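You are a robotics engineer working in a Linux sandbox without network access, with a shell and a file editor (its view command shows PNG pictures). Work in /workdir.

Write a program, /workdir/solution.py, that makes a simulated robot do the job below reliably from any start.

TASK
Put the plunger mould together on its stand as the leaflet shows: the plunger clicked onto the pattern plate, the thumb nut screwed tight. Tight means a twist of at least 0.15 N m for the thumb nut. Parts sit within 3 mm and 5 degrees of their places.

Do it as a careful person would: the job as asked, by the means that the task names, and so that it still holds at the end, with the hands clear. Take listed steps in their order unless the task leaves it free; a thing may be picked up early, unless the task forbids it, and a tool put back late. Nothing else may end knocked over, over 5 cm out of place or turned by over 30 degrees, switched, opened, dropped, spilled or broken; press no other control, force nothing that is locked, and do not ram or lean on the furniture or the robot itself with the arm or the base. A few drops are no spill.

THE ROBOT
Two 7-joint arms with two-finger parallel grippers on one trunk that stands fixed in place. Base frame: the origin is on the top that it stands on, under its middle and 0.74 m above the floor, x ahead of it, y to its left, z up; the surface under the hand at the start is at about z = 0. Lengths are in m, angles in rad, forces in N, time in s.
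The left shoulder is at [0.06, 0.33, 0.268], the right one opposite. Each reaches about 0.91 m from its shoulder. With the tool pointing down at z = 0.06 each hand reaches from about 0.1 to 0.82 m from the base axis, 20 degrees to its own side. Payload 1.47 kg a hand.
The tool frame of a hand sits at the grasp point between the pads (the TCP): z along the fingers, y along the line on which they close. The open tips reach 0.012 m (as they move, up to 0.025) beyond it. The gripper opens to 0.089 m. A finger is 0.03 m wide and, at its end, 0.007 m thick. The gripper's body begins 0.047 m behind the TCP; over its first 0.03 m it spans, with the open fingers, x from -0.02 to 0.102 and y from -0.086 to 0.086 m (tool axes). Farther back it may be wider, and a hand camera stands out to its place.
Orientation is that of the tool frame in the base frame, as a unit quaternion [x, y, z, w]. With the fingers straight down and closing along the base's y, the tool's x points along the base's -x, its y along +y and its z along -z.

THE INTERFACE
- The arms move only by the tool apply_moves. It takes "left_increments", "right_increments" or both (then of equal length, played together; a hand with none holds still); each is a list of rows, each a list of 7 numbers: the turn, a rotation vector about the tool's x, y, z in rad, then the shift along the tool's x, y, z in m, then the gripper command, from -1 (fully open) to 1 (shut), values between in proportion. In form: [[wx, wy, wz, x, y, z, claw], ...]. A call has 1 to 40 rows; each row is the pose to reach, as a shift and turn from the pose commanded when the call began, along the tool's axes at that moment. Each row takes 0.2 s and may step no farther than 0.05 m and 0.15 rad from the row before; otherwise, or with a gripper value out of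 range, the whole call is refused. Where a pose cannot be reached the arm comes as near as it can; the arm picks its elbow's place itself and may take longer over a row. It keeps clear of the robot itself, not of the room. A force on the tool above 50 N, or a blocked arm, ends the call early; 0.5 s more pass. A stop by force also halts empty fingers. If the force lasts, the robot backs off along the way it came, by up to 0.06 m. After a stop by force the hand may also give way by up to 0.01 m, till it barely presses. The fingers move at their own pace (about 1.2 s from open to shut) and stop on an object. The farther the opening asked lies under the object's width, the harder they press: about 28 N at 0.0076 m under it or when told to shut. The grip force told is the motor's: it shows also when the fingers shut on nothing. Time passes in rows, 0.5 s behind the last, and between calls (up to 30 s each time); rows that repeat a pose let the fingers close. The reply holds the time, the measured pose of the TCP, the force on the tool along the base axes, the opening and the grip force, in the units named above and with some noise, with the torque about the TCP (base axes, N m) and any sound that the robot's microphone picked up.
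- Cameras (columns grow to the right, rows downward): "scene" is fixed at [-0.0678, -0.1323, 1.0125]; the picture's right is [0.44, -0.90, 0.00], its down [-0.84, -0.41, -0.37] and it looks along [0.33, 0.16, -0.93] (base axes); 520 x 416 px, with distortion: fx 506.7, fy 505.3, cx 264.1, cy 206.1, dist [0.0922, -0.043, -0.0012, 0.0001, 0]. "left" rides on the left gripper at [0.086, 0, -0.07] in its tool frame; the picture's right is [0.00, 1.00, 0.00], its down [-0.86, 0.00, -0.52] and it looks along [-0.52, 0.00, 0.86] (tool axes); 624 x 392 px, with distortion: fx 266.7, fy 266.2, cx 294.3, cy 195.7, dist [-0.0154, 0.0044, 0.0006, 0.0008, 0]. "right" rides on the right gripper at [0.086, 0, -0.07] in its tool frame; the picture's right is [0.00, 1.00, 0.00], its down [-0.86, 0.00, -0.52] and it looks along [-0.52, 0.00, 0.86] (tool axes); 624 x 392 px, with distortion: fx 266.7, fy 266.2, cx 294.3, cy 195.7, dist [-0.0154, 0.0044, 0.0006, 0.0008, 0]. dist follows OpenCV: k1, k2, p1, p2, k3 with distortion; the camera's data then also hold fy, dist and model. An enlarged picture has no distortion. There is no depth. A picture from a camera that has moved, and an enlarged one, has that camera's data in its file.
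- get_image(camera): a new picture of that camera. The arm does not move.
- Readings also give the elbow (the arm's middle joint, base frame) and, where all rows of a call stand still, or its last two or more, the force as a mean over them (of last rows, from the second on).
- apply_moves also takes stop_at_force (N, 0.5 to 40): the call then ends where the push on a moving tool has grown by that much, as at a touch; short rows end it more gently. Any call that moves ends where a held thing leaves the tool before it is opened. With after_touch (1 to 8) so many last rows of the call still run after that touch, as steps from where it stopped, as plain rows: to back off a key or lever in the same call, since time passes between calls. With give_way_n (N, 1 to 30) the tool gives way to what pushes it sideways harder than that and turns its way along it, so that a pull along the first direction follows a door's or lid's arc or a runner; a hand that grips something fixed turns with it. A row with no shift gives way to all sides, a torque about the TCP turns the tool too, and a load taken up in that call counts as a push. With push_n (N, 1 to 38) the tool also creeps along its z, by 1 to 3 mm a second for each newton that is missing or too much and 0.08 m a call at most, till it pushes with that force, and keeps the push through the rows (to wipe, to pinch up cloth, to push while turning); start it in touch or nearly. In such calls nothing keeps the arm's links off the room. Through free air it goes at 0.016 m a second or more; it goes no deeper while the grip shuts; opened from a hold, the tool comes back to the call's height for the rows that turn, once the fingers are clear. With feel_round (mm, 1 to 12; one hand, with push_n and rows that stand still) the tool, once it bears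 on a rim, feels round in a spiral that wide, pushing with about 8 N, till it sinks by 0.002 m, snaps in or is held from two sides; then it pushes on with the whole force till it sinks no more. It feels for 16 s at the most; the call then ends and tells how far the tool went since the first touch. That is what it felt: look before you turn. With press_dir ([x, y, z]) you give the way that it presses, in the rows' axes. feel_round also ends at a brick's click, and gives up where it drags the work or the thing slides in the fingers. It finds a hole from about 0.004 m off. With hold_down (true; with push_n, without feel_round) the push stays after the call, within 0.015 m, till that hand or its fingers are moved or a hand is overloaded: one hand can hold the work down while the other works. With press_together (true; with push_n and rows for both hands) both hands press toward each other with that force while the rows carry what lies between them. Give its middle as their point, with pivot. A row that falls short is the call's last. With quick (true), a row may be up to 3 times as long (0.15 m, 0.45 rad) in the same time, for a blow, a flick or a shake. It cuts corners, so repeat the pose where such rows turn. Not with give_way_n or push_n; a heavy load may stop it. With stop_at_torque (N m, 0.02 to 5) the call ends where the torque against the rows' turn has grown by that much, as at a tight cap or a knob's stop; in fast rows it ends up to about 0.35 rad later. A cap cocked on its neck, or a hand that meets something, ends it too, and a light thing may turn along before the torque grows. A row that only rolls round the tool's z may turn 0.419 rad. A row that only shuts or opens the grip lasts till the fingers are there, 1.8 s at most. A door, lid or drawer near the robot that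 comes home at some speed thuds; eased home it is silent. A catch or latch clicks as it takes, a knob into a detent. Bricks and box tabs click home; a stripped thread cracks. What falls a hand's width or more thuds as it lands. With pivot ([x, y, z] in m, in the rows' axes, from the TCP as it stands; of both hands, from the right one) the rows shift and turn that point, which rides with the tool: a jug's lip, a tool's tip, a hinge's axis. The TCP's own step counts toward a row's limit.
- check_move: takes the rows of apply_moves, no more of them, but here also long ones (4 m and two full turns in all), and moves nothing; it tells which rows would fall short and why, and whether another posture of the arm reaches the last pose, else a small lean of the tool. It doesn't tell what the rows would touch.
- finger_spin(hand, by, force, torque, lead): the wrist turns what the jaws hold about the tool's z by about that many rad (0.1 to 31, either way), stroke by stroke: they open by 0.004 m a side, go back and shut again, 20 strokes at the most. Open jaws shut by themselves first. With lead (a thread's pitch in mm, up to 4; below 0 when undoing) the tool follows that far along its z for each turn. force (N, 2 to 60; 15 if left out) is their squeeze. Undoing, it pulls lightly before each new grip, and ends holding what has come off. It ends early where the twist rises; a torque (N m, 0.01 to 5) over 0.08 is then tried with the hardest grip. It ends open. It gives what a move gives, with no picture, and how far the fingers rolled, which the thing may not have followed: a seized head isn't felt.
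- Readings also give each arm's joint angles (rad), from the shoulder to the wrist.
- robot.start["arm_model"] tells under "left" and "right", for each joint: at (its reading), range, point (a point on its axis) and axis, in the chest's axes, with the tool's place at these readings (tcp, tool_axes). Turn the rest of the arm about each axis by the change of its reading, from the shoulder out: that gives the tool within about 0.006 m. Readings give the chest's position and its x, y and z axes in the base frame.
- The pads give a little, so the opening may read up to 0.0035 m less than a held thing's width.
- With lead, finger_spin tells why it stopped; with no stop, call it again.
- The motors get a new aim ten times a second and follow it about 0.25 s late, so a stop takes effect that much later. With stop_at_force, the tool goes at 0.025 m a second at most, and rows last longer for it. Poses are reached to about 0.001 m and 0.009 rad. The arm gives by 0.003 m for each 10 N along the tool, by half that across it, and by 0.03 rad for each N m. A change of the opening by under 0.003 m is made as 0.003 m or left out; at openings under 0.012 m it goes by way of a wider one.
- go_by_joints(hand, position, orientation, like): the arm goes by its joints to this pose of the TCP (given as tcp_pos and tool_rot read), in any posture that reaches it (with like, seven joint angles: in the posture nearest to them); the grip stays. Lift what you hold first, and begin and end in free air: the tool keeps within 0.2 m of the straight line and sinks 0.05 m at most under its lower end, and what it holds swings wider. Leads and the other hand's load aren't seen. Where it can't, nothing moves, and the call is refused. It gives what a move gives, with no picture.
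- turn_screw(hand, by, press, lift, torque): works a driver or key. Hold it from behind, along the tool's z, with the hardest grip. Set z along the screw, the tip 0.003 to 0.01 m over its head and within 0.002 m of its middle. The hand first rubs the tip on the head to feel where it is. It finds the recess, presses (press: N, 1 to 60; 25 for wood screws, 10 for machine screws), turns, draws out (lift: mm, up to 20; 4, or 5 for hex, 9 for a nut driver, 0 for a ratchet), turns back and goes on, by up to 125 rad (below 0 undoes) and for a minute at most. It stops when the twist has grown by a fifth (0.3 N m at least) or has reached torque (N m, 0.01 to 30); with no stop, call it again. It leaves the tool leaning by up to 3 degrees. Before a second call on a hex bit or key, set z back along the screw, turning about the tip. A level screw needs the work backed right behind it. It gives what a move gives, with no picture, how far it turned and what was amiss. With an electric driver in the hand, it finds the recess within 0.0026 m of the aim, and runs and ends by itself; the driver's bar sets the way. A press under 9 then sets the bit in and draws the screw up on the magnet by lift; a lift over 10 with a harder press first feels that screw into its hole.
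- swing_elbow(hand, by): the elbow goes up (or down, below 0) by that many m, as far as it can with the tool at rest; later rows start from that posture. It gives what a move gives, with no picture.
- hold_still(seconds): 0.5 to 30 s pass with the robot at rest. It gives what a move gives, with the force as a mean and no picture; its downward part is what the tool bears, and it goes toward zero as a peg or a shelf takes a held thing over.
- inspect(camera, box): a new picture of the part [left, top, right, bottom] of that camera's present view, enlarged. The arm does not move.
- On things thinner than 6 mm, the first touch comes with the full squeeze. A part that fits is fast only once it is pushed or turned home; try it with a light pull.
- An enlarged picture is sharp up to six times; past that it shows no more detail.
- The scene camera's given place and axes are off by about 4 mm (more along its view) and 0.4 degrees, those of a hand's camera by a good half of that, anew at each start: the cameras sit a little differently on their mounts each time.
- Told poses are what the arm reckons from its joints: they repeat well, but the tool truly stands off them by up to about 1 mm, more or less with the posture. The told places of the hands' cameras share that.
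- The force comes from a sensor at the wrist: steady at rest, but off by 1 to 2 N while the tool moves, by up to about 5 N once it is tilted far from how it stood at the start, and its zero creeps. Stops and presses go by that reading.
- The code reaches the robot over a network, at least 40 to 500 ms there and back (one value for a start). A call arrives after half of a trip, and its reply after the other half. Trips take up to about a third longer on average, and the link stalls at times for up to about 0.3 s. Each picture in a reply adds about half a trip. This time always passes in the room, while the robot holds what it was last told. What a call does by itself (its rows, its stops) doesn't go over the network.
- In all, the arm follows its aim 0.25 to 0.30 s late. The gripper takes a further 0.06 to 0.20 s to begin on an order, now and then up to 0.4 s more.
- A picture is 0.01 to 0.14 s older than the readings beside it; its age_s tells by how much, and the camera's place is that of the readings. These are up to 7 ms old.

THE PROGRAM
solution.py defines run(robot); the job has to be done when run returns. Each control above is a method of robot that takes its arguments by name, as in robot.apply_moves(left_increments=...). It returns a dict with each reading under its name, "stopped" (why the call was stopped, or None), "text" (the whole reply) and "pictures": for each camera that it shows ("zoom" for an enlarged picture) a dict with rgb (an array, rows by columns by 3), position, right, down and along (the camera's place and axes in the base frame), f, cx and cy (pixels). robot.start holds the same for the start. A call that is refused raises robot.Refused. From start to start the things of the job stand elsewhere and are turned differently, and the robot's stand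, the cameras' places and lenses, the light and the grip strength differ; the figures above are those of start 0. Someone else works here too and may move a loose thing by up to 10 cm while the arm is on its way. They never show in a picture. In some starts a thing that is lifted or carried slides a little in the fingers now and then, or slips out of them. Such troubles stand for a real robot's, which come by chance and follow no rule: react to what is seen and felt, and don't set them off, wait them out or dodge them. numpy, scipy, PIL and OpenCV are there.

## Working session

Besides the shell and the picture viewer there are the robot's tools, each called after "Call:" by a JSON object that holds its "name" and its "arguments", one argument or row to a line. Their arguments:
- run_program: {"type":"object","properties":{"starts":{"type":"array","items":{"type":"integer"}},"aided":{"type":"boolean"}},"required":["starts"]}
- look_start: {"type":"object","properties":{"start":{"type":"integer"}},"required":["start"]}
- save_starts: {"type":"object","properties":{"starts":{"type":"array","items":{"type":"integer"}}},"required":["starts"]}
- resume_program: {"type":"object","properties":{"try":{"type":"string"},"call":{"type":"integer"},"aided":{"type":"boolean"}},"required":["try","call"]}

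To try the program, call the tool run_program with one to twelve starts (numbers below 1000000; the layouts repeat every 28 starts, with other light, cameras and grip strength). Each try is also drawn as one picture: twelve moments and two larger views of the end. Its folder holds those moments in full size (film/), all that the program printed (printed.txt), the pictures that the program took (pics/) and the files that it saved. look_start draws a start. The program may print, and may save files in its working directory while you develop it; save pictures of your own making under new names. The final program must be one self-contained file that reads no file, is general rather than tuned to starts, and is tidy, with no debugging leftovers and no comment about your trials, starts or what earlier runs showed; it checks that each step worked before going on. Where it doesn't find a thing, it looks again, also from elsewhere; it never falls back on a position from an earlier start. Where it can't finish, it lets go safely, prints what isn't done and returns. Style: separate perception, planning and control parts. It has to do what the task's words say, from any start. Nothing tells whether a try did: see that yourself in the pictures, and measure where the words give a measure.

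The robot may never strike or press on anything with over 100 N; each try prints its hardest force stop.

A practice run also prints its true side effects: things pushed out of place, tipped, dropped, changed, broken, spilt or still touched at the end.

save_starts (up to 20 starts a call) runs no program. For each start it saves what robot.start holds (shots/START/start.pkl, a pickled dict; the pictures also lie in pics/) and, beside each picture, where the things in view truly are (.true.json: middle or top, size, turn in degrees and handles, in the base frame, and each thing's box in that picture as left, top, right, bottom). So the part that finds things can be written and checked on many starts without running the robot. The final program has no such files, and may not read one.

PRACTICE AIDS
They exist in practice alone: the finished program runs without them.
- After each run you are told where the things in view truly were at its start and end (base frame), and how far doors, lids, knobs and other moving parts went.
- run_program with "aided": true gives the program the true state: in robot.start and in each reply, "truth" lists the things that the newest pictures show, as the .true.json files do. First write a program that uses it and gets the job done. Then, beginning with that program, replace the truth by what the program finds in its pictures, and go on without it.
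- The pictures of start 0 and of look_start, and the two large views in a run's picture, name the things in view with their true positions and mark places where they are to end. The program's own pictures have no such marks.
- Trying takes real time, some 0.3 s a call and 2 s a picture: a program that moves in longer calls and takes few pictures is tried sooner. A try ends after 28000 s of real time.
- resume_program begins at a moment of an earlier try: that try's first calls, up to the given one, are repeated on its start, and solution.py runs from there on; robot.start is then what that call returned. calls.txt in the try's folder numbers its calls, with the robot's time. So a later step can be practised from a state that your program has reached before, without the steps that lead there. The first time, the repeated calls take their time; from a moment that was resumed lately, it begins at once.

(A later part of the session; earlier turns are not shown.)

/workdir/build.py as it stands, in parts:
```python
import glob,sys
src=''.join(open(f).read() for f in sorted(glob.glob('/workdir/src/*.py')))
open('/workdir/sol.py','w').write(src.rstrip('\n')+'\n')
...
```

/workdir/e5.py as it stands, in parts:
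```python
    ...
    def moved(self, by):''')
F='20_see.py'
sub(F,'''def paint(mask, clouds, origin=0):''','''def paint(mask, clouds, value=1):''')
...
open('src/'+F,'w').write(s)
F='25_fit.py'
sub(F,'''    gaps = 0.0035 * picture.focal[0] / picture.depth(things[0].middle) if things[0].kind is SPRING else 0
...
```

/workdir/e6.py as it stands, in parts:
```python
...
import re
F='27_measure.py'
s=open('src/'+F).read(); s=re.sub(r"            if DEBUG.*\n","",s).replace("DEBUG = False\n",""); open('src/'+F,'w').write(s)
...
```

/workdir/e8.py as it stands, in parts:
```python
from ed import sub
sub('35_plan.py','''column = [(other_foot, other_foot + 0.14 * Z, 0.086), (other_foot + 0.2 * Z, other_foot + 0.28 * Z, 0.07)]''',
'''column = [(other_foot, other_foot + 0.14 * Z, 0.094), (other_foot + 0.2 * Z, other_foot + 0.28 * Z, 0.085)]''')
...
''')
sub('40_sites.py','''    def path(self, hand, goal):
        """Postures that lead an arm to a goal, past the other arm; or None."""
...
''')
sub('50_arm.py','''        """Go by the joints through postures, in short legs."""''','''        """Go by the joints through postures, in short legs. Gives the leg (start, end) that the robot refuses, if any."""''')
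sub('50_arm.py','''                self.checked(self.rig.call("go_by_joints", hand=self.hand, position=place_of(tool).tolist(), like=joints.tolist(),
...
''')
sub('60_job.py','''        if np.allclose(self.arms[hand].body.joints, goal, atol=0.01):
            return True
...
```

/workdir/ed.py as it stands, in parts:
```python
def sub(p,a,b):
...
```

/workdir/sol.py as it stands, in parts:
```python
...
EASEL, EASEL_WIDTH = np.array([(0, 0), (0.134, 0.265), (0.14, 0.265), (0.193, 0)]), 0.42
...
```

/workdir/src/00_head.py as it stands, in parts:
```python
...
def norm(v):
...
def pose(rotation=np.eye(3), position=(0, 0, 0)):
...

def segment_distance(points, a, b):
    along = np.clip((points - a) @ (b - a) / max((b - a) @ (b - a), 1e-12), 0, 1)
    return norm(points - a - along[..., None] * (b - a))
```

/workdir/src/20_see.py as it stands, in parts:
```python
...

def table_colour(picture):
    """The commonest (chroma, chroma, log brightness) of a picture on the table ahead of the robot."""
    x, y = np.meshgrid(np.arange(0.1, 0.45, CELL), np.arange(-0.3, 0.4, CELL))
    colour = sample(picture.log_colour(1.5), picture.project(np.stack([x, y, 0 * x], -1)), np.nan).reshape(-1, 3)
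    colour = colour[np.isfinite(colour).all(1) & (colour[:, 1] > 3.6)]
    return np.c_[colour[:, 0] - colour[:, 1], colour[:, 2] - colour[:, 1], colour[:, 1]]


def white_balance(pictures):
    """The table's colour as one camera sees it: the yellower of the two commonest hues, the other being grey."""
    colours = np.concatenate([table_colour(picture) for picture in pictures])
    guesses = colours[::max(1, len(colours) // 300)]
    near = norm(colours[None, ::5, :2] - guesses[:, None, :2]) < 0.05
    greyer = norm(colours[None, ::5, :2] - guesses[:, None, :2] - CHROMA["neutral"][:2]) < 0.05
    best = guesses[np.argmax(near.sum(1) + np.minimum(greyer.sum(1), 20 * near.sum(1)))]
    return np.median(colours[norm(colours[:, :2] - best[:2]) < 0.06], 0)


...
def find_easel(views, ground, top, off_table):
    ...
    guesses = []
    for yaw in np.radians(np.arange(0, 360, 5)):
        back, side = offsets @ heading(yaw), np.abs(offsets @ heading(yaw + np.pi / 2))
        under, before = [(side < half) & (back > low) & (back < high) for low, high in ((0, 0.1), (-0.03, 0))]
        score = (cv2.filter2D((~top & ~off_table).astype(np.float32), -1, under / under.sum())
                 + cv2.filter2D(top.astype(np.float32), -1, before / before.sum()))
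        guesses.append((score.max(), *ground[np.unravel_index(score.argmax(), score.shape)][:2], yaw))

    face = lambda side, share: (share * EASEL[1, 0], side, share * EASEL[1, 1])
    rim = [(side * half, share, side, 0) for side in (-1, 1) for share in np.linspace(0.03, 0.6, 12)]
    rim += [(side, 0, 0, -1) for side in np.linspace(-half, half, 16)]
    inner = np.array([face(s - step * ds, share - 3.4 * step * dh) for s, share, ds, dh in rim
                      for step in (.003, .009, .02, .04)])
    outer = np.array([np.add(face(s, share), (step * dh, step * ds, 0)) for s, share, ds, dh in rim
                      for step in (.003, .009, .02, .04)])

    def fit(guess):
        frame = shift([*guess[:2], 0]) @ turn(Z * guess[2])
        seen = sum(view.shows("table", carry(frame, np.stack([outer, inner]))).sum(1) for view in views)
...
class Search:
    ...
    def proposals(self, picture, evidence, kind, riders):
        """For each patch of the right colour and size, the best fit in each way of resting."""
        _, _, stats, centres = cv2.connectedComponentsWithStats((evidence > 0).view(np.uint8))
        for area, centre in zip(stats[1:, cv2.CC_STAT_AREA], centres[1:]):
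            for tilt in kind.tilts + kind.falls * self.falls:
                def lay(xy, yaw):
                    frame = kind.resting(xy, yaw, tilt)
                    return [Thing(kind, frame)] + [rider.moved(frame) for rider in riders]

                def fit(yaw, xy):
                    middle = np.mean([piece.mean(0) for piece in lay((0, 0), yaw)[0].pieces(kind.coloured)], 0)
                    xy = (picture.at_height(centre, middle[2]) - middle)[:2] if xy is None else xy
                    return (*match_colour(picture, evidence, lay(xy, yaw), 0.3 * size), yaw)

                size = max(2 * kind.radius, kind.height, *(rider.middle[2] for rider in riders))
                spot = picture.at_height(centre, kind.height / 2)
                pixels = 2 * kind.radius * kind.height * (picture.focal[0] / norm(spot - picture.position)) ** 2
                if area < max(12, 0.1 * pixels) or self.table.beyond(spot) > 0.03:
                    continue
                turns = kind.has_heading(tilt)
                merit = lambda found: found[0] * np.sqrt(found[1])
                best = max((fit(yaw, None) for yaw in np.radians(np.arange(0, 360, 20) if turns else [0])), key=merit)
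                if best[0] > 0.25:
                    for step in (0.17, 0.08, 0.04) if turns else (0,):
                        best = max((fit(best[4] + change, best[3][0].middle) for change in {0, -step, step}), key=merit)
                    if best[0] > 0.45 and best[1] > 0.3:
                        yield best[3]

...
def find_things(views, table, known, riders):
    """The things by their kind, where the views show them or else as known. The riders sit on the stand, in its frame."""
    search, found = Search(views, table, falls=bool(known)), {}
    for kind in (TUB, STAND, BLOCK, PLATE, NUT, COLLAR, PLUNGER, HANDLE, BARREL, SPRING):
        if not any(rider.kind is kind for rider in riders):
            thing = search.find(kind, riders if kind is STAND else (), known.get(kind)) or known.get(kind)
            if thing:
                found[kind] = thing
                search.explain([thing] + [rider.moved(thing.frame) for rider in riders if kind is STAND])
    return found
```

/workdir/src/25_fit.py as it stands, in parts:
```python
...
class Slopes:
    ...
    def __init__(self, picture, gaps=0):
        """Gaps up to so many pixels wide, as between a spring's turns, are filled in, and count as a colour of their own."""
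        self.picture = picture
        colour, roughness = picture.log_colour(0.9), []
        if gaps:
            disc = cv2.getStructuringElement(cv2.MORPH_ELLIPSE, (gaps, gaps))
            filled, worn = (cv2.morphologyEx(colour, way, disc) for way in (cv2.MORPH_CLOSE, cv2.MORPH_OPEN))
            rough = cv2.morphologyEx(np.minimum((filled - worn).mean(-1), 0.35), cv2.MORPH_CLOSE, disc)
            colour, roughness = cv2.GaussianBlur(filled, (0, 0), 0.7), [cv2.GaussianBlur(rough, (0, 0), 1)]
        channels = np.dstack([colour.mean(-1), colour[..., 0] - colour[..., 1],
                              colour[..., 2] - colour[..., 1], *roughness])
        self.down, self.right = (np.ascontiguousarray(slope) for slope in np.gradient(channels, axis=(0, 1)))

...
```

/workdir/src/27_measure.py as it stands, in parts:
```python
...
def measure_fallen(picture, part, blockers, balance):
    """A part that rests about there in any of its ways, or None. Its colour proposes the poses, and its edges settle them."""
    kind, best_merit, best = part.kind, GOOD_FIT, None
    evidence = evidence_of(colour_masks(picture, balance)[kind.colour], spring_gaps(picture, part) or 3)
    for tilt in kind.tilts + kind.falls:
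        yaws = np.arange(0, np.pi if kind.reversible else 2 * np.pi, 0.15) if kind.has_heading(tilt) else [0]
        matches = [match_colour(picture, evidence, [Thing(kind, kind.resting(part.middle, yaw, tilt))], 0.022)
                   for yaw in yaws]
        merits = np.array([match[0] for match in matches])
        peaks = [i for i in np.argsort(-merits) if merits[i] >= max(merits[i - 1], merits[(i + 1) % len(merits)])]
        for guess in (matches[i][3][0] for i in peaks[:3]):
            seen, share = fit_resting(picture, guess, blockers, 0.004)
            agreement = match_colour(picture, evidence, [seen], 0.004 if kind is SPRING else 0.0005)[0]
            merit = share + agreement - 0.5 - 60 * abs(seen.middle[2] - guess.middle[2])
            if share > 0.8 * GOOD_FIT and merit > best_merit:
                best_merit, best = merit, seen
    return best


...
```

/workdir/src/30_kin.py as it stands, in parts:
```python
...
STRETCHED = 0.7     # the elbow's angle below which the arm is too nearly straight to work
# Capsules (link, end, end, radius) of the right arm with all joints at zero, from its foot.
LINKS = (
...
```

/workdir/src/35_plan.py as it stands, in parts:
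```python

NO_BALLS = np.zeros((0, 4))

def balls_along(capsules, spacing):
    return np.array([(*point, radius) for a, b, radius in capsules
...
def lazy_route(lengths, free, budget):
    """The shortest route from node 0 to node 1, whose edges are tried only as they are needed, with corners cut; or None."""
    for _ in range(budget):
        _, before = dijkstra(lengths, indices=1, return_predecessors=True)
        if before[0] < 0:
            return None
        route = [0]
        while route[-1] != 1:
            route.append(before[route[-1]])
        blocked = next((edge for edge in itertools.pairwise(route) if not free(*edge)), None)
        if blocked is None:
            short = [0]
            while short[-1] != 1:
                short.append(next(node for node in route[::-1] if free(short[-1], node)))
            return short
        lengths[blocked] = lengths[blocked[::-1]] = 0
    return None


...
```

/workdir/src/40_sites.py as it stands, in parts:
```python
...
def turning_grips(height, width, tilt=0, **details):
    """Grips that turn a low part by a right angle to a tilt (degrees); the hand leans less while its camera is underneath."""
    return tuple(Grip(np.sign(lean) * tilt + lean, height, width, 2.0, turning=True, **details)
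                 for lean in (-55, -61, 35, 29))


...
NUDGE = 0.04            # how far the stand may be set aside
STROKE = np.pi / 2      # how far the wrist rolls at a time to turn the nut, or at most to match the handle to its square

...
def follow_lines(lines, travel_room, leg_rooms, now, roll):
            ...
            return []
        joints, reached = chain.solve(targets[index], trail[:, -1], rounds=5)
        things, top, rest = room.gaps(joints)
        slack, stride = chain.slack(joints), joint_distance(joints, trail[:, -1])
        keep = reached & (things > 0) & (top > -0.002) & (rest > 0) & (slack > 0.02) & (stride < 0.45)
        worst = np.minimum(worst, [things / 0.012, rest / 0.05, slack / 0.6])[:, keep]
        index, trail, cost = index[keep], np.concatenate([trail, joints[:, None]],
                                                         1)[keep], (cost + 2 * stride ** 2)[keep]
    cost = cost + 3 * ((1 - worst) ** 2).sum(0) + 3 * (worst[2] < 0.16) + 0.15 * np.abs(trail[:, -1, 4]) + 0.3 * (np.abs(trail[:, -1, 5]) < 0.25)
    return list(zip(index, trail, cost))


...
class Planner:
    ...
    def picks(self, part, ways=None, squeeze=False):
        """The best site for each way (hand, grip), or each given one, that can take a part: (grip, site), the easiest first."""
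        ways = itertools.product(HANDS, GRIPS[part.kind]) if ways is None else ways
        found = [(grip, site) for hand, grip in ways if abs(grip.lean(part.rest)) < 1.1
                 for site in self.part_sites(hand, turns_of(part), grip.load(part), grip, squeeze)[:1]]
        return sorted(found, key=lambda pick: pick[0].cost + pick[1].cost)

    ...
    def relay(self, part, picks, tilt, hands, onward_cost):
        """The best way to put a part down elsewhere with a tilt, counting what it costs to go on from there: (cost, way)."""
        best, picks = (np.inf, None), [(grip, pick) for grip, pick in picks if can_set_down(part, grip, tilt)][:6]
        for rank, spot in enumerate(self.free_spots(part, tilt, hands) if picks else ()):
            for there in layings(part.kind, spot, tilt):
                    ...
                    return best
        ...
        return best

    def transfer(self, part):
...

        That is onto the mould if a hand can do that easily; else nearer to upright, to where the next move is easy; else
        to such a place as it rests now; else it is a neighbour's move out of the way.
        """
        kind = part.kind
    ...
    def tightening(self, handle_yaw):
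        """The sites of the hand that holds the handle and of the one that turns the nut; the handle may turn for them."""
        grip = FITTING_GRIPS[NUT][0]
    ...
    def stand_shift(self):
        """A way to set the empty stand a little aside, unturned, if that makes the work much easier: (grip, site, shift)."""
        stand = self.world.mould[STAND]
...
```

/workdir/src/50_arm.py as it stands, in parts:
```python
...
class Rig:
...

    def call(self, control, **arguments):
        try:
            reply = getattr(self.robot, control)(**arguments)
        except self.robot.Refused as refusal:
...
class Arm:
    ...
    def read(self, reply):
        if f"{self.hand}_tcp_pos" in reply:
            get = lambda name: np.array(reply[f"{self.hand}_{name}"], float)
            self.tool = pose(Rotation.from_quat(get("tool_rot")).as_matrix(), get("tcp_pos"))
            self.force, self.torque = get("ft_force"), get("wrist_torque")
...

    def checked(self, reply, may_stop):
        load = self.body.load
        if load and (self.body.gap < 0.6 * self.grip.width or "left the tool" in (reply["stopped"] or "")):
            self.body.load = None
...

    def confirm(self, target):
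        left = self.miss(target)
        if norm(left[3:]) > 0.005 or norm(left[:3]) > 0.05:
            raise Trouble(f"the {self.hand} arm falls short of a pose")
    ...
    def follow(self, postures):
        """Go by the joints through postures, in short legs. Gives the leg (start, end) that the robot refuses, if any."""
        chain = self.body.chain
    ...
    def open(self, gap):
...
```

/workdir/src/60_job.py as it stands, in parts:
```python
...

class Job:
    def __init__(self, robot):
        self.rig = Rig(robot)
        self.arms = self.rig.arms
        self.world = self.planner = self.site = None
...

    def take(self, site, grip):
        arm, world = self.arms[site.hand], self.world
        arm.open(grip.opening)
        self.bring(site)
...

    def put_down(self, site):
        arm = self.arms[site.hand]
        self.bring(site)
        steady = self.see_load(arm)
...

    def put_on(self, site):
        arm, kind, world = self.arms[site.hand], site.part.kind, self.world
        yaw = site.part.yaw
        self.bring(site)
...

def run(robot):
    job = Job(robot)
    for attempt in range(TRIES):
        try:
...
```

```bash
cd /workdir && cat > e9.py <<'E'
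from ed import sub
import re,glob
sub('00_head.py','''def segment_distance(points, a, b):
    along = np.clip((points - a) @ (b - a) / max((b - a) @ (b - a), 1e-12), 0, 1)
    return norm(points - a - along[..., None] * (b - a))


''','')
sub('20_see.py','"""The things by their kind, where the views show them or else as known. The riders sit on the stand, in its frame."""',
    '"""The things by kind, where the views show them or else as known. The riders sit on the stand, in its frame."""')
sub('25_fit.py','''"""Gaps up to so many pixels wide, as between a spring's turns, are filled in, and count as a colour of their own."""''',
    '''"""Gaps up to so many pixels wide, as between a spring's turns, are filled in and count as a colour."""''')
sub('27_measure.py','"""A part that rests about there in any of its ways, or None. Its colour proposes the poses, and its edges settle them."""',
    '"""A part that rests about there in any of its ways, or None. Its colour proposes poses; its edges settle them."""')
sub('35_plan.py','"""The shortest route from node 0 to node 1, whose edges are tried only as they are needed, with corners cut; or None."""',
    '"""The shortest route from node 0 to node 1, with its corners cut; or None. Edges are tried only when needed."""')
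sub('40_sites.py','"""Grips that turn a low part by a right angle to a tilt (degrees); the hand leans less while its camera is underneath."""',
    '"""Grips that turn a low part by a right angle to a tilt (degrees); with its camera under it a hand leans less."""')
sub('40_sites.py','# how far the wrist rolls at a time to turn the nut, or at most to match the handle to its square','# how far the wrist rolls at a time for the nut, and at most to match the handle to its square')
sub('40_sites.py','''    cost = cost + 3 * ((1 - worst) ** 2).sum(0) + 3 * (worst[2] < 0.16) + 0.15 * np.abs(trail[:, -1, 4]) + 0.3 * (np.abs(trail[:, -1, 5]) < 0.25)
    return list(zip(index, trail, cost))
''','''    cramped = 3 * ((1 - worst) ** 2).sum(0) + 3 * (worst[2] < 0.16)
    awkward_wrist = 0.15 * np.abs(trail[:, -1, 4]) + 0.3 * (np.abs(trail[:, -1, 5]) < 0.25)
    return list(zip(index, trail, cost + cramped + awkward_wrist))
''')
sub('40_sites.py','"""The best site for each way (hand, grip), or each given one, that can take a part: (grip, site), the easiest first."""',
    '"""The best (grip, site) for each way (hand, grip), or each given one, to take a part; the easiest first."""')
sub('40_sites.py','"""The best way to put a part down elsewhere with a tilt, counting what it costs to go on from there: (cost, way)."""',
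    '"""The best (cost, way) to put a part down elsewhere with a tilt, counting the cost of going on from there."""')
sub('40_sites.py','''        That is onto the mould if a hand can do that easily; else nearer to upright, to where the next move is easy; else
        to such a place as it rests now; else it is a neighbour's move out of the way.
''','''        That is onto the mould if a hand can do that easily; else nearer to upright, to where the next move is easy;
        else to such a place as it rests now; else it is a neighbour's move out of the way.
''')
sub('40_sites.py','"""The sites of the hand that holds the handle and of the one that turns the nut; the handle may turn for them."""',
    '"""The sites at which one hand holds the handle and the other turns the nut; the handle may turn for them."""')
sub('40_sites.py','"""A way to set the empty stand a little aside, unturned, if that makes the work much easier: (grip, site, shift)."""',
    '"""The (grip, site, shift) to set the empty stand a little aside, if that makes the work much easier."""')
sub('50_arm.py','"""Go by the joints through postures, in short legs. Gives the leg (start, end) that the robot refuses, if any."""',
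    '"""Go by the joints through postures, in short legs. Gives the leg (start, end) that is refused, if any."""')
sub('20_see.py','''
    face = lambda side, share: (share * EASEL[1, 0], side, share * EASEL[1, 1])
    rim =''','''
    def face(side, share):
        return share * EASEL[1, 0], side, share * EASEL[1, 1]

    rim =''')
sub('20_see.py','''                merit = lambda found: found[0] * np.sqrt(found[1])
''','')
sub('20_see.py','''        _, _, stats, centres = cv2.connectedComponentsWithStats((evidence > 0).view(np.uint8))
''','''        def merit(found):
            return found[0] * np.sqrt(found[1])

        _, _, stats, centres = cv2.connectedComponentsWithStats((evidence > 0).view(np.uint8))
''')
sub('50_arm.py','''        if f"{self.hand}_tcp_pos" in reply:
            get = lambda name: np.array(reply[f"{self.hand}_{name}"], float)
''','''        def get(name):
            return np.array(reply[f"{self.hand}_{name}"], float)

        if f"{self.hand}_tcp_pos" in reply:
''')
sub('50_arm.py','''    def call(self, control, **arguments):
''','''    def call(self, control, **arguments):
        """Make one of the robot's calls, and note the readings and sounds in its reply."""
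''')
sub('50_arm.py','''    def checked(self, reply, may_stop):
''','''    def checked(self, reply, may_stop):
        """The reply of a move, unless it shows that the load is lost or that the arm ran into something."""
''')
sub('50_arm.py','''    def confirm(self, target):
''','''    def confirm(self, target):
        """Make sure that the tool has got to a pose."""
''')
sub('20_see.py','def table_colour(picture):\n    """The commonest (chroma, chroma, log brightness) of a picture on the table ahead of the robot."""',
    'def table_colours(picture):\n    """The colours (chroma, chroma, log brightness) that a picture has on the table ahead of the robot."""')
sub('20_see.py','table_colour(picture) for','table_colours(picture) for')
sub('60_job.py','class Job:\n','class Job:\n    """The steps of the job, each of which looks, plans, moves and checks; and how far it has got."""\n\n')
sub('60_job.py','    def take(self, site, grip):\n','    def take(self, site, grip):\n        """Measure a loose part, grip it and lift it."""\n')
sub('60_job.py','    def put_down(self, site):\n','    def put_down(self, site):\n        """Set the load down on the table, by touch."""\n')
sub('60_job.py','    def put_on(self, site):\n','    def put_on(self, site):\n        """Line the load up with the mould, lower it home, let go, and see that it sits there."""\n')
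sub('60_job.py','def run(robot):\n','def run(robot):\n    """Do the job, picking it up again after each step that goes wrong."""\n')
s=open('src/35_plan.py').read().replace('NO_BALLS = np.zeros((0, 4))\n\ndef','def'); open('src/35_plan.py','w').write(s)
sub('30_kin.py','# Capsules (link,','NO_BALLS = np.zeros((0, 4))\n# Capsules (link,')
for f in sorted(glob.glob('src/*.py')):
    s=open(f).read().strip('\n')+'\n'; s=re.sub(r'\n{4,}','\n\n\n',s)
    open(f,'w').write(s if f.endswith('00_head.py') else '\n\n'+s)
E
python e9.py && python build.py && awk 'length>120' sol.py; grep -n -B3 -A1 "^# ====" sol.py | grep -c . ; python - <<'E'
import re
s=open('/workdir/sol.py').read()
print(re.findall(r'\n\n\n\n+',s), re.findall(r'[^\n]\n\n?(?:def|class) \w+',s)[:20])
E
sed -n '/^# Planning: the robot/,$p' sol.py | sed -n '/^class Grip/,/^class Planner/p' | head -120
```

```text
55
['\n\n\n\n', '\n\n\n\n'] ['=\n\ndef norm', ')\nclass Kind', ')\nclass Thing', ')\nclass Table', '=\n\ndef along_polygon', ')\n\ndef balls_along', 'e\ndef resting_postures', ')\nclass Grip', ')\nclass Site', ')\nclass Body', ')\nclass World', ')\nclass Transfer']
class Grip:
    """A way to take a part between the pads, which close across its axis."""
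    slant: float        # degrees between the fingers and its axis; below 0 the camera is toward its top
    height: float       # the point on its axis that the pads take
    width: float
    cost: float = 0.0
    lengthwise: bool = False    # a bar is taken by its length, not by its width
    by_ends: bool = False       # the pads close along its axis instead
    turning: bool = False       # the fingertips stay short, to clear the table when it has been turned over
    along: float = 0.0          # how far the pads stay back from its middle
    spare: float = 0.016        # how much wider than it the fingers open

    @property
    def opening(self):
        return min(self.width + self.spare, FULL_GAP)

    def lean(self, tilt):
        """How far from straight down the fingers point when the part has a tilt."""
        return wrap(np.radians(abs(self.slant)) - tilt)

    def tool_in_part(self, part):
        """The tool's pose in the part's frame, with the fingers' lower corner just off the table."""
        tilt, lean = part.rest, self.lean(part.rest)
        room = place_of(part.kind.resting((0, 0), 0, tilt))[2] + self.height * np.cos(tilt) - 0.002
        sine, cosine = max(abs(np.sin(lean)), 1e-6), max(np.cos(lean), 0.1)
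        across = np.clip((room - 0.005 * cosine) / sine, 0.0045, 0.0245) if self.turning else np.clip(room / 2 / sine, 0.0045, 0.015)
        inset = min((room - across * sine) / cosine, 0.005 if self.turning else 0.014)
        flip = 1 if self.slant >= 0 else -1
        pads = shift([-flip * np.sign(lean) * (0.015 - across), 0, inset - finger_reach(self.width)])
        back = -np.copysign(self.along, lean + 1e-6) * np.array([np.cos(tilt), 0, np.sin(tilt)])
        return (shift(Z * self.height) @ turn(Z * np.pi / 2 * self.lengthwise) @ turn(X * np.pi / 2 * self.by_ends) @ shift(back)
                @ turn(Y * (np.pi - np.radians(abs(self.slant)))) @ turn(Z * np.pi * (flip < 0)) @ pads)

    def load(self, part):
        """The part in the tool frame, when taken as it rests."""
        return Thing(part.kind, inverse(self.tool_in_part(part)))


def grips(height, width, *slants, cost=0.0, **details):
    """Grips at the slants to either side, dearer in the order given."""
    return tuple(Grip(side * slant, height, width, cost + 0.8 * rank, **details)
                 for rank, slant in enumerate(slants) for side in ((1, -1) if slant % 180 else (1,)))


def turning_grips(height, width, tilt=0, **details):
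    """Grips that turn a low part by a right angle to a tilt (degrees); the hand leans less while its camera is underneath."""
    return tuple(Grip(np.sign(lean) * tilt + lean, height, width, 2.0, turning=True, **details) for lean in (-55, -61, 35, 29))


def end_grips(kind):
    """Grips by the two ends of a round part that lies on its side."""
    ends = functools.partial(grips, kind.height / 2, kind.height, by_ends=True, spare=0.012)
    return ends(90, 70, 110, cost=4.0) + ends(65, 115, cost=7.0, along=0.4 * kind.radius + 0.003)


def fallen_grips(kind, low, high, width):
    """Grips for a flat round part that lies on its rim or upside down, at two heights near its faces."""
    middle = (low + high) / 2
    return (turning_grips(high, width) + turning_grips(low, width, 90) + end_grips(kind)
            + grips(middle, width, 90, 180, cost=1.0) + grips(middle, width, 70, 110, 160, cost=2.5, spare=0.008)
            + grips(middle, width, 180, 165, 150, cost=3.0, along=0.006, spare=0.008))


# The grips that put a part on the mould, and further ones that only move it or stand it up.
FITTING_GRIPS = {
    PLATE: grips(0.008, 0.047, 0, 12, 22), PLUNGER: grips(0.06, 0.010, 0), BARREL: (Grip(30, 0.056, 0.055), Grip(-30, 0.056, 0.055, 1.5)),
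    SPRING: grips(0.036, 0.0156, 0, 15, 30), COLLAR: grips(0.007, 0.024, 0, 12, 22), HANDLE: grips(0.009, 0.022, 0),
    NUT: grips(0.014, 0.0265, 0)}
CRAMPED = {"cost": 2.5, "spare": 0.008}
MOVING_GRIPS = {
    STAND: grips(0.038, 0.045, 0, 20, 40),
    PLATE: (grips(0.008, 0.047, 32, 42) + grips(0.008, 0.047, 25, cost=2.0, along=0.007)
            + grips(0.008, 0.047, 0, 15, along=0.007, **CRAMPED) + fallen_grips(PLATE, 0.004, 0.008, 0.047)),
    PLUNGER: (grips(0.05, 0.010, 47, 65, 80, 102, 125) + grips(0.072, 0.010, 58, cost=1.0)
              + grips(0.072, 0.010, 80, 102, 125, 145, **CRAMPED) + grips(0.035, 0.010, 25, 60, 102, 125, **CRAMPED)
              + grips(0.006, 0.0465, 102, 125, 145, 75, cost=4.0, spare=0.01)),
    BARREL: (grips(0.056, 0.055, 0) + grips(0.045, 0.055, 45, 65) + grips(0.03, 0.055, 90, 115, 135, cost=1.0)
             + grips(0.012, 0.055, 180, 150, 110, 80, **CRAMPED) + grips(0.054, 0.055, 15, 45, 70, 100, **CRAMPED) + end_grips(BARREL)),
    SPRING: (grips(0.03, 0.0156, 45, 65) + grips(0.03, 0.0156, 35, 55, 90, **CRAMPED) + grips(0.04, 0.0156, 35, 60, 90, **CRAMPED)
             + end_grips(SPRING)),
    COLLAR: (grips(0.007, 0.024, 32, 42) + grips(0.007, 0.024, 25, cost=2.0, along=0.006) + grips(0.007, 0.024, 0, 15, along=0.006, **CRAMPED)
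             + turning_grips(0.008, 0.024) + grips(0.005, 0.024, 90, 70, **CRAMPED) + end_grips(COLLAR)),
    HANDLE: (grips(0.009, 0.022, 15, 30) + grips(0.009, 0.022, 0, 20, 40, cost=0.5, along=0.028)
             + grips(0.008, 0.079, 10, 22, 36, 90, 70, cost=1.0, lengthwise=True) + turning_grips(0.009, 0.079, lengthwise=True)
             + grips(0.007, 0.014, 90, 65, cost=3.0, lengthwise=True, by_ends=True, along=0.026)),
    NUT: (grips(0.012, 0.0265, 15, 30, 42) + grips(0.012, 0.0265, 32, cost=2.0, along=0.009)
          + grips(0.012, 0.0265, 0, 15, along=0.006, **CRAMPED) + fallen_grips(NUT, 0.008, 0.014, 0.0265))}
GRIPS = {kind: FITTING_GRIPS.get(kind, ()) + further for kind, further in MOVING_GRIPS.items()}
YAWS = np.radians(np.arange(0, 360, 15))
MAX_FALL = 0.014        # of a part that cannot be lowered all the way to the table
NUDGE = 0.04            # how far the stand may be set aside
STROKE = np.pi / 2      # how far the wrist rolls at a time to turn the nut, or at most to match the handle to its square


def turns_of(part):
    """The part in each yaw that looks the same."""
    count = 24 if not part.kind.has_heading(part.rest) else 2 if part.kind.reversible else 1
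    return [Thing(part.kind, turned_about(part.frame, Z * 2 * np.pi * k / count, part.middle)) for k in range(count)]


def layings(kind, spot, tilt):
    """The ways, other than its turns, in which a part can rest at a spot with a tilt."""
    count = 1 if not kind.has_heading(tilt) else 4 if kind.reversible else 8
    return [Thing(kind, kind.resting(spot, k * np.pi / 4, tilt)) for k in range(count)]


def next_tilt(part):
    """The next way of resting on a part's way to standing upright."""
    return LYING if part.rest > 0.75 * np.pi else UPRIGHT


def looking_at(tool, point, sight):
    """The tool's pose, shifted so that the point lies at sight in its frame."""
    return pose(tool[:3, :3], point - tool[:3, :3] @ sight)


def placing(load, goal, tool):
    """The tool's pose that has the load, given in its frame, at the goal. A round load's yaw is left as in tool."""
    if load.kind.sides:
        return goal.frame @ inverse(load.frame)Traceback (most recent call last):
  File "/workdir/e9.py", line 3, in <module>
    sub('00_head.py','''def segment_distance(points, a, b):
    ~~~^^^^^^^^^^^^^^^^^^^^^^^^^^^^^^^^^^^^^^^^^^^^^^^^^^^^
        along = np.clip((points - a) @ (b - a) / max((b - a) @ (b - a), 1e-12), 0, 1)
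        ^^^^^^^^^^^^^^^^^^^^^^^^^^^^^^^^^^^^^^^^^^^^^^^^^^^^^^^^^^^^^^^^^^^^^^^^^^^^^
    ...<2 lines>...
    
    
    ''','')
    ^^^^^^^
  File "/workdir/ed.py", line 2, in sub
    p='src/'+p; s=open(p).read(); assert s.count(a)==1,(p,a,s.count(a)); open(p,'w').write(s.replace(a,b))
                                         ^^^^^^^^^^^^^
AssertionError: ('src/00_head.py', 'def segment_distance(points, a, b):\n    along = np.clip((points - a) @ (b - a) / max((b - a) @ (b - a), 1e-12), 0, 1)\n    return norm(points - a - along[..., None] * (b - a))\n\n\n', 0)
```

```bash
cd /workdir && ls && cat e9.py && cat ed.py && cat build.py && wc -l src/*
```

```text
build.py
calib.py
col.py
dev.py
e1.py
e2.py
e3.py
e4.py
e5.py
e6.py
e7.py
e8.py
e9.py
ed.py
exp.py
h2.py
hooks.py
lg.sh
lib0.py
meas.py
mont.py
o1.txt
o2.txt
ov.py
pics
probe.py
probe2.py
q1.py
q2.py
q3.py
q3_24.pkl
q3_25.pkl
q4.py
q5.py
q6.py
q7.py
q8.py
rec.py
runs
shape.py
shots
sol.py
sol_old.py
solution.py
spr.pkl
springs.pkl
springs2.pkl
src
src_v1
src_v2
src_v3
st.py
start0
stress.py
sv
t_b.py
t_bias.py
t_d.py
t_d2.py
t_dbg.py
t_f2.py
t_fal.py
t_fing.py
t_fit.py
t_kin.py
t_mc.py
t_ov.py
t_ov2.py
t_plan.py
t_pos.py
t_probe.py
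t_probe2.py
t_spr.py
t_spr2.py
t_spr3.py
t_spring.py
t_st.py
t_stock.py
t_sv.py
t_turn.py
t_why.py
t_why2.py
t_x.py
top.py
tw.py
v
worlds.pkl
wrapit.py
x_bare.py
xh.py
from ed import sub
import re,glob
sub('00_head.py','''def segment_distance(points, a, b):
    along = np.clip((points - a) @ (b - a) / max((b - a) @ (b - a), 1e-12), 0, 1)
    return norm(points - a - along[..., None] * (b - a))


''','')
sub('20_see.py','"""The things by their kind, where the views show them or else as known. The riders sit on the stand, in its frame."""',
    '"""The things by kind, where the views show them or else as known. The riders sit on the stand, in its frame."""')
sub('25_fit.py','''"""Gaps up to so many pixels wide, as between a spring's turns, are filled in, and count as a colour of their own."""''',
    '''"""Gaps up to so many pixels wide, as between a spring's turns, are filled in and count as a colour."""''')
sub('27_measure.py','"""A part that rests about there in any of its ways, or None. Its colour proposes the poses, and its edges settle them."""',
    '"""A part that rests about there in any of its ways, or None. Its colour proposes poses; its edges settle them."""')
sub('35_plan.py','"""The shortest route from node 0 to node 1, whose edges are tried only as they are needed, with corners cut; or None."""',
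    '"""The shortest route from node 0 to node 1, with its corners cut; or None. Edges are tried only when needed."""')
sub('40_sites.py','"""Grips that turn a low part by a right angle to a tilt (degrees); the hand leans less while its camera is underneath."""',
    '"""Grips that turn a low part by a right angle to a tilt (degrees); with its camera under it a hand leans less."""')
sub('40_sites.py','# how far the wrist rolls at a time to turn the nut, or at most to match the handle to its square','# how far the wrist rolls at a time for the nut, and at most to match the handle to its square')
sub('40_sites.py','''    cost = cost + 3 * ((1 - worst) ** 2).sum(0) + 3 * (worst[2] < 0.16) + 0.15 * np.abs(trail[:, -1, 4]) + 0.3 * (np.abs(trail[:, -1, 5]) < 0.25)
    return list(zip(index, trail, cost))
''','''    cramped = 3 * ((1 - worst) ** 2).sum(0) + 3 * (worst[2] < 0.16)
    awkward_wrist = 0.15 * np.abs(trail[:, -1, 4]) + 0.3 * (np.abs(trail[:, -1, 5]) < 0.25)
    return list(zip(index, trail, cost + cramped + awkward_wrist))
''')
sub('40_sites.py','"""The best site for each way (hand, grip), or each given one, that can take a part: (grip, site), the easiest first."""',
    '"""The best (grip, site) for each way (hand, grip), or each given one, to take a part; the easiest first."""')
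sub('40_sites.py','"""The best way to put a part down elsewhere with a tilt, counting what it costs to go on from there: (cost, way)."""',
    '"""The best (cost, way) to put a part down elsewhere with a tilt, counting the cost of going on from there."""')
sub('40_sites.py','''        That is onto the mould if a hand can do that easily; else nearer to upright, to where the next move is easy; else
        to such a place as it rests now; else it is a neighbour's move out of the way.
''','''        That is onto the mould if a hand can do that easily; else nearer to upright, to where the next move is easy;
        else to such a place as it rests now; else it is a neighbour's move out of the way.
''')
sub('40_sites.py','"""The sites of the hand that holds the handle and of the one that turns the nut; the handle may turn for them."""',
    '"""The sites at which one hand holds the handle and the other turns the nut; the handle may turn for them."""')
sub('40_sites.py','"""A way to set the empty stand a little aside, unturned, if that makes the work much easier: (grip, site, shift)."""',
    '"""The (grip, site, shift) to set the empty stand a little aside, if that makes the work much easier."""')
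sub('50_arm.py','"""Go by the joints through postures, in short legs. Gives the leg (start, end) that the robot refuses, if any."""',
    '"""Go by the joints through postures, in short legs. Gives the leg (start, end) that is refused, if any."""')
sub('20_see.py','''
    face = lambda side, share: (share * EASEL[1, 0], side, share * EASEL[1, 1])
    rim =''','''
    def face(side, share):
        return share * EASEL[1, 0], side, share * EASEL[1, 1]

    rim =''')
sub('20_see.py','''                merit = lambda found: found[0] * np.sqrt(found[1])
''','')
sub('20_see.py','''        _, _, stats, centres = cv2.connectedComponentsWithStats((evidence > 0).view(np.uint8))
''','''        def merit(found):
            return found[0] * np.sqrt(found[1])

        _, _, stats, centres = cv2.connectedComponentsWithStats((evidence > 0).view(np.uint8))
''')
sub('50_arm.py','''        if f"{self.hand}_tcp_pos" in reply:
            get = lambda name: np.array(reply[f"{self.hand}_{name}"], float)
''','''        def get(name):
            return np.array(reply[f"{self.hand}_{name}"], float)

        if f"{self.hand}_tcp_pos" in reply:
''')
sub('50_arm.py','''    def call(self, control, **arguments):
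''','''    def call(self, control, **arguments):
        """Make one of the robot's calls, and note the readings and sounds in its reply."""
''')
sub('50_arm.py','''    def checked(self, reply, may_stop):
''','''    def checked(self, reply, may_stop):
        """The reply of a move, unless it shows that the load is lost or that the arm ran into something."""
''')
sub('50_arm.py','''    def confirm(self, target):
''','''    def confirm(self, target):
        """Make sure that the tool has got to a pose."""
''')
sub('20_see.py','def table_colour(picture):\n    """The commonest (chroma, chroma, log brightness) of a picture on the table ahead of the robot."""',
    'def table_colours(picture):\n    """The colours (chroma, chroma, log brightness) that a picture has on the table ahead of the robot."""')
sub('20_see.py','table_colour(picture) for','table_colours(picture) for')
sub('60_job.py','class Job:\n','class Job:\n    """The steps of the job, each of which looks, plans, moves and checks; and how far it has got."""\n\n')
sub('60_job.py','    def take(self, site, grip):\n','    def take(self, site, grip):\n        """Measure a loose part, grip it and lift it."""\n')
sub('60_job.py','    def put_down(self, site):\n','    def put_down(self, site):\n        """Set the load down on the table, by touch."""\n')
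sub('60_job.py','    def put_on(self, site):\n','    def put_on(self, site):\n        """Line the load up with the mould, lower it home, let go, and see that it sits there."""\n')
sub('60_job.py','def run(robot):\n','def run(robot):\n    """Do the job, picking it up again after each step that goes wrong."""\n')
s=open('src/35_plan.py').read().replace('NO_BALLS = np.zeros((0, 4))\n\ndef','def'); open('src/35_plan.py','w').write(s)
sub('30_kin.py','# Capsules (link,','NO_BALLS = np.zeros((0, 4))\n# Capsules (link,')
for f in sorted(glob.glob('src/*.py')):
    s=open(f).read().strip('\n')+'\n'; s=re.sub(r'\n{4,}','\n\n\n',s)
    open(f,'w').write(s if f.endswith('00_head.py') else '\n\n'+s)
def sub(p,a,b):
    p='src/'+p; s=open(p).read(); assert s.count(a)==1,(p,a,s.count(a)); open(p,'w').write(s.replace(a,b))
import glob,sys
src=''.join(open(f).read() for f in sorted(glob.glob('/workdir/src/*.py')))
open('/workdir/sol.py','w').write(src.rstrip('\n')+'\n')
if len(sys.argv)>1:
    extra=''.join(open(f).read() for f in sys.argv[1:] if f!='final')
    open('/workdir/solution.py','w').write(src.rstrip('\n')+'\n'+('\n\n'+extra if extra else ''))
    95 src/00_head.py
   154 src/10_things.py
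   357 src/20_see.py
   155 src/25_fit.py
    98 src/27_measure.py
   141 src/30_kin.py
   167 src/35_plan.py
   588 src/40_sites.py
   186 src/50_arm.py
   569 src/60_job.py
  2510 total
```

```bash
cd /workdir && cp -r src src_v4 && tail -8 src/00_head.py && grep -n segment_distance src/*.py; python - <<'E'
s=open('e9.py').read()
s=s.replace("""    return norm(points - a - along[..., None] * (b - a))


''','')""","""    return norm(points - a - along[..., None] * (b - a))
''','')""")
s=s.replace("from ed import sub","""import ed
def sub(p,a,b):
    try: ed.sub(p,a,b)
    except AssertionError as e: print('FAIL',str(e)[:200])
""")
open('e9.py','w').write(s)
E
python e9.py; python build.py; awk 'length>120 {print FILENAME": "FNR}' src/*.py
```

```text
def angle_between(a, b):
    return np.arccos(np.clip(np.sum(unit(a) * unit(b), -1), -1, 1))


def segment_distance(points, a, b):
    along = np.clip((points - a) @ (b - a) / max((b - a) @ (b - a), 1e-12), 0, 1)
    return norm(points - a - along[..., None] * (b - a))

src/00_head.py:92:def segment_distance(points, a, b):
```

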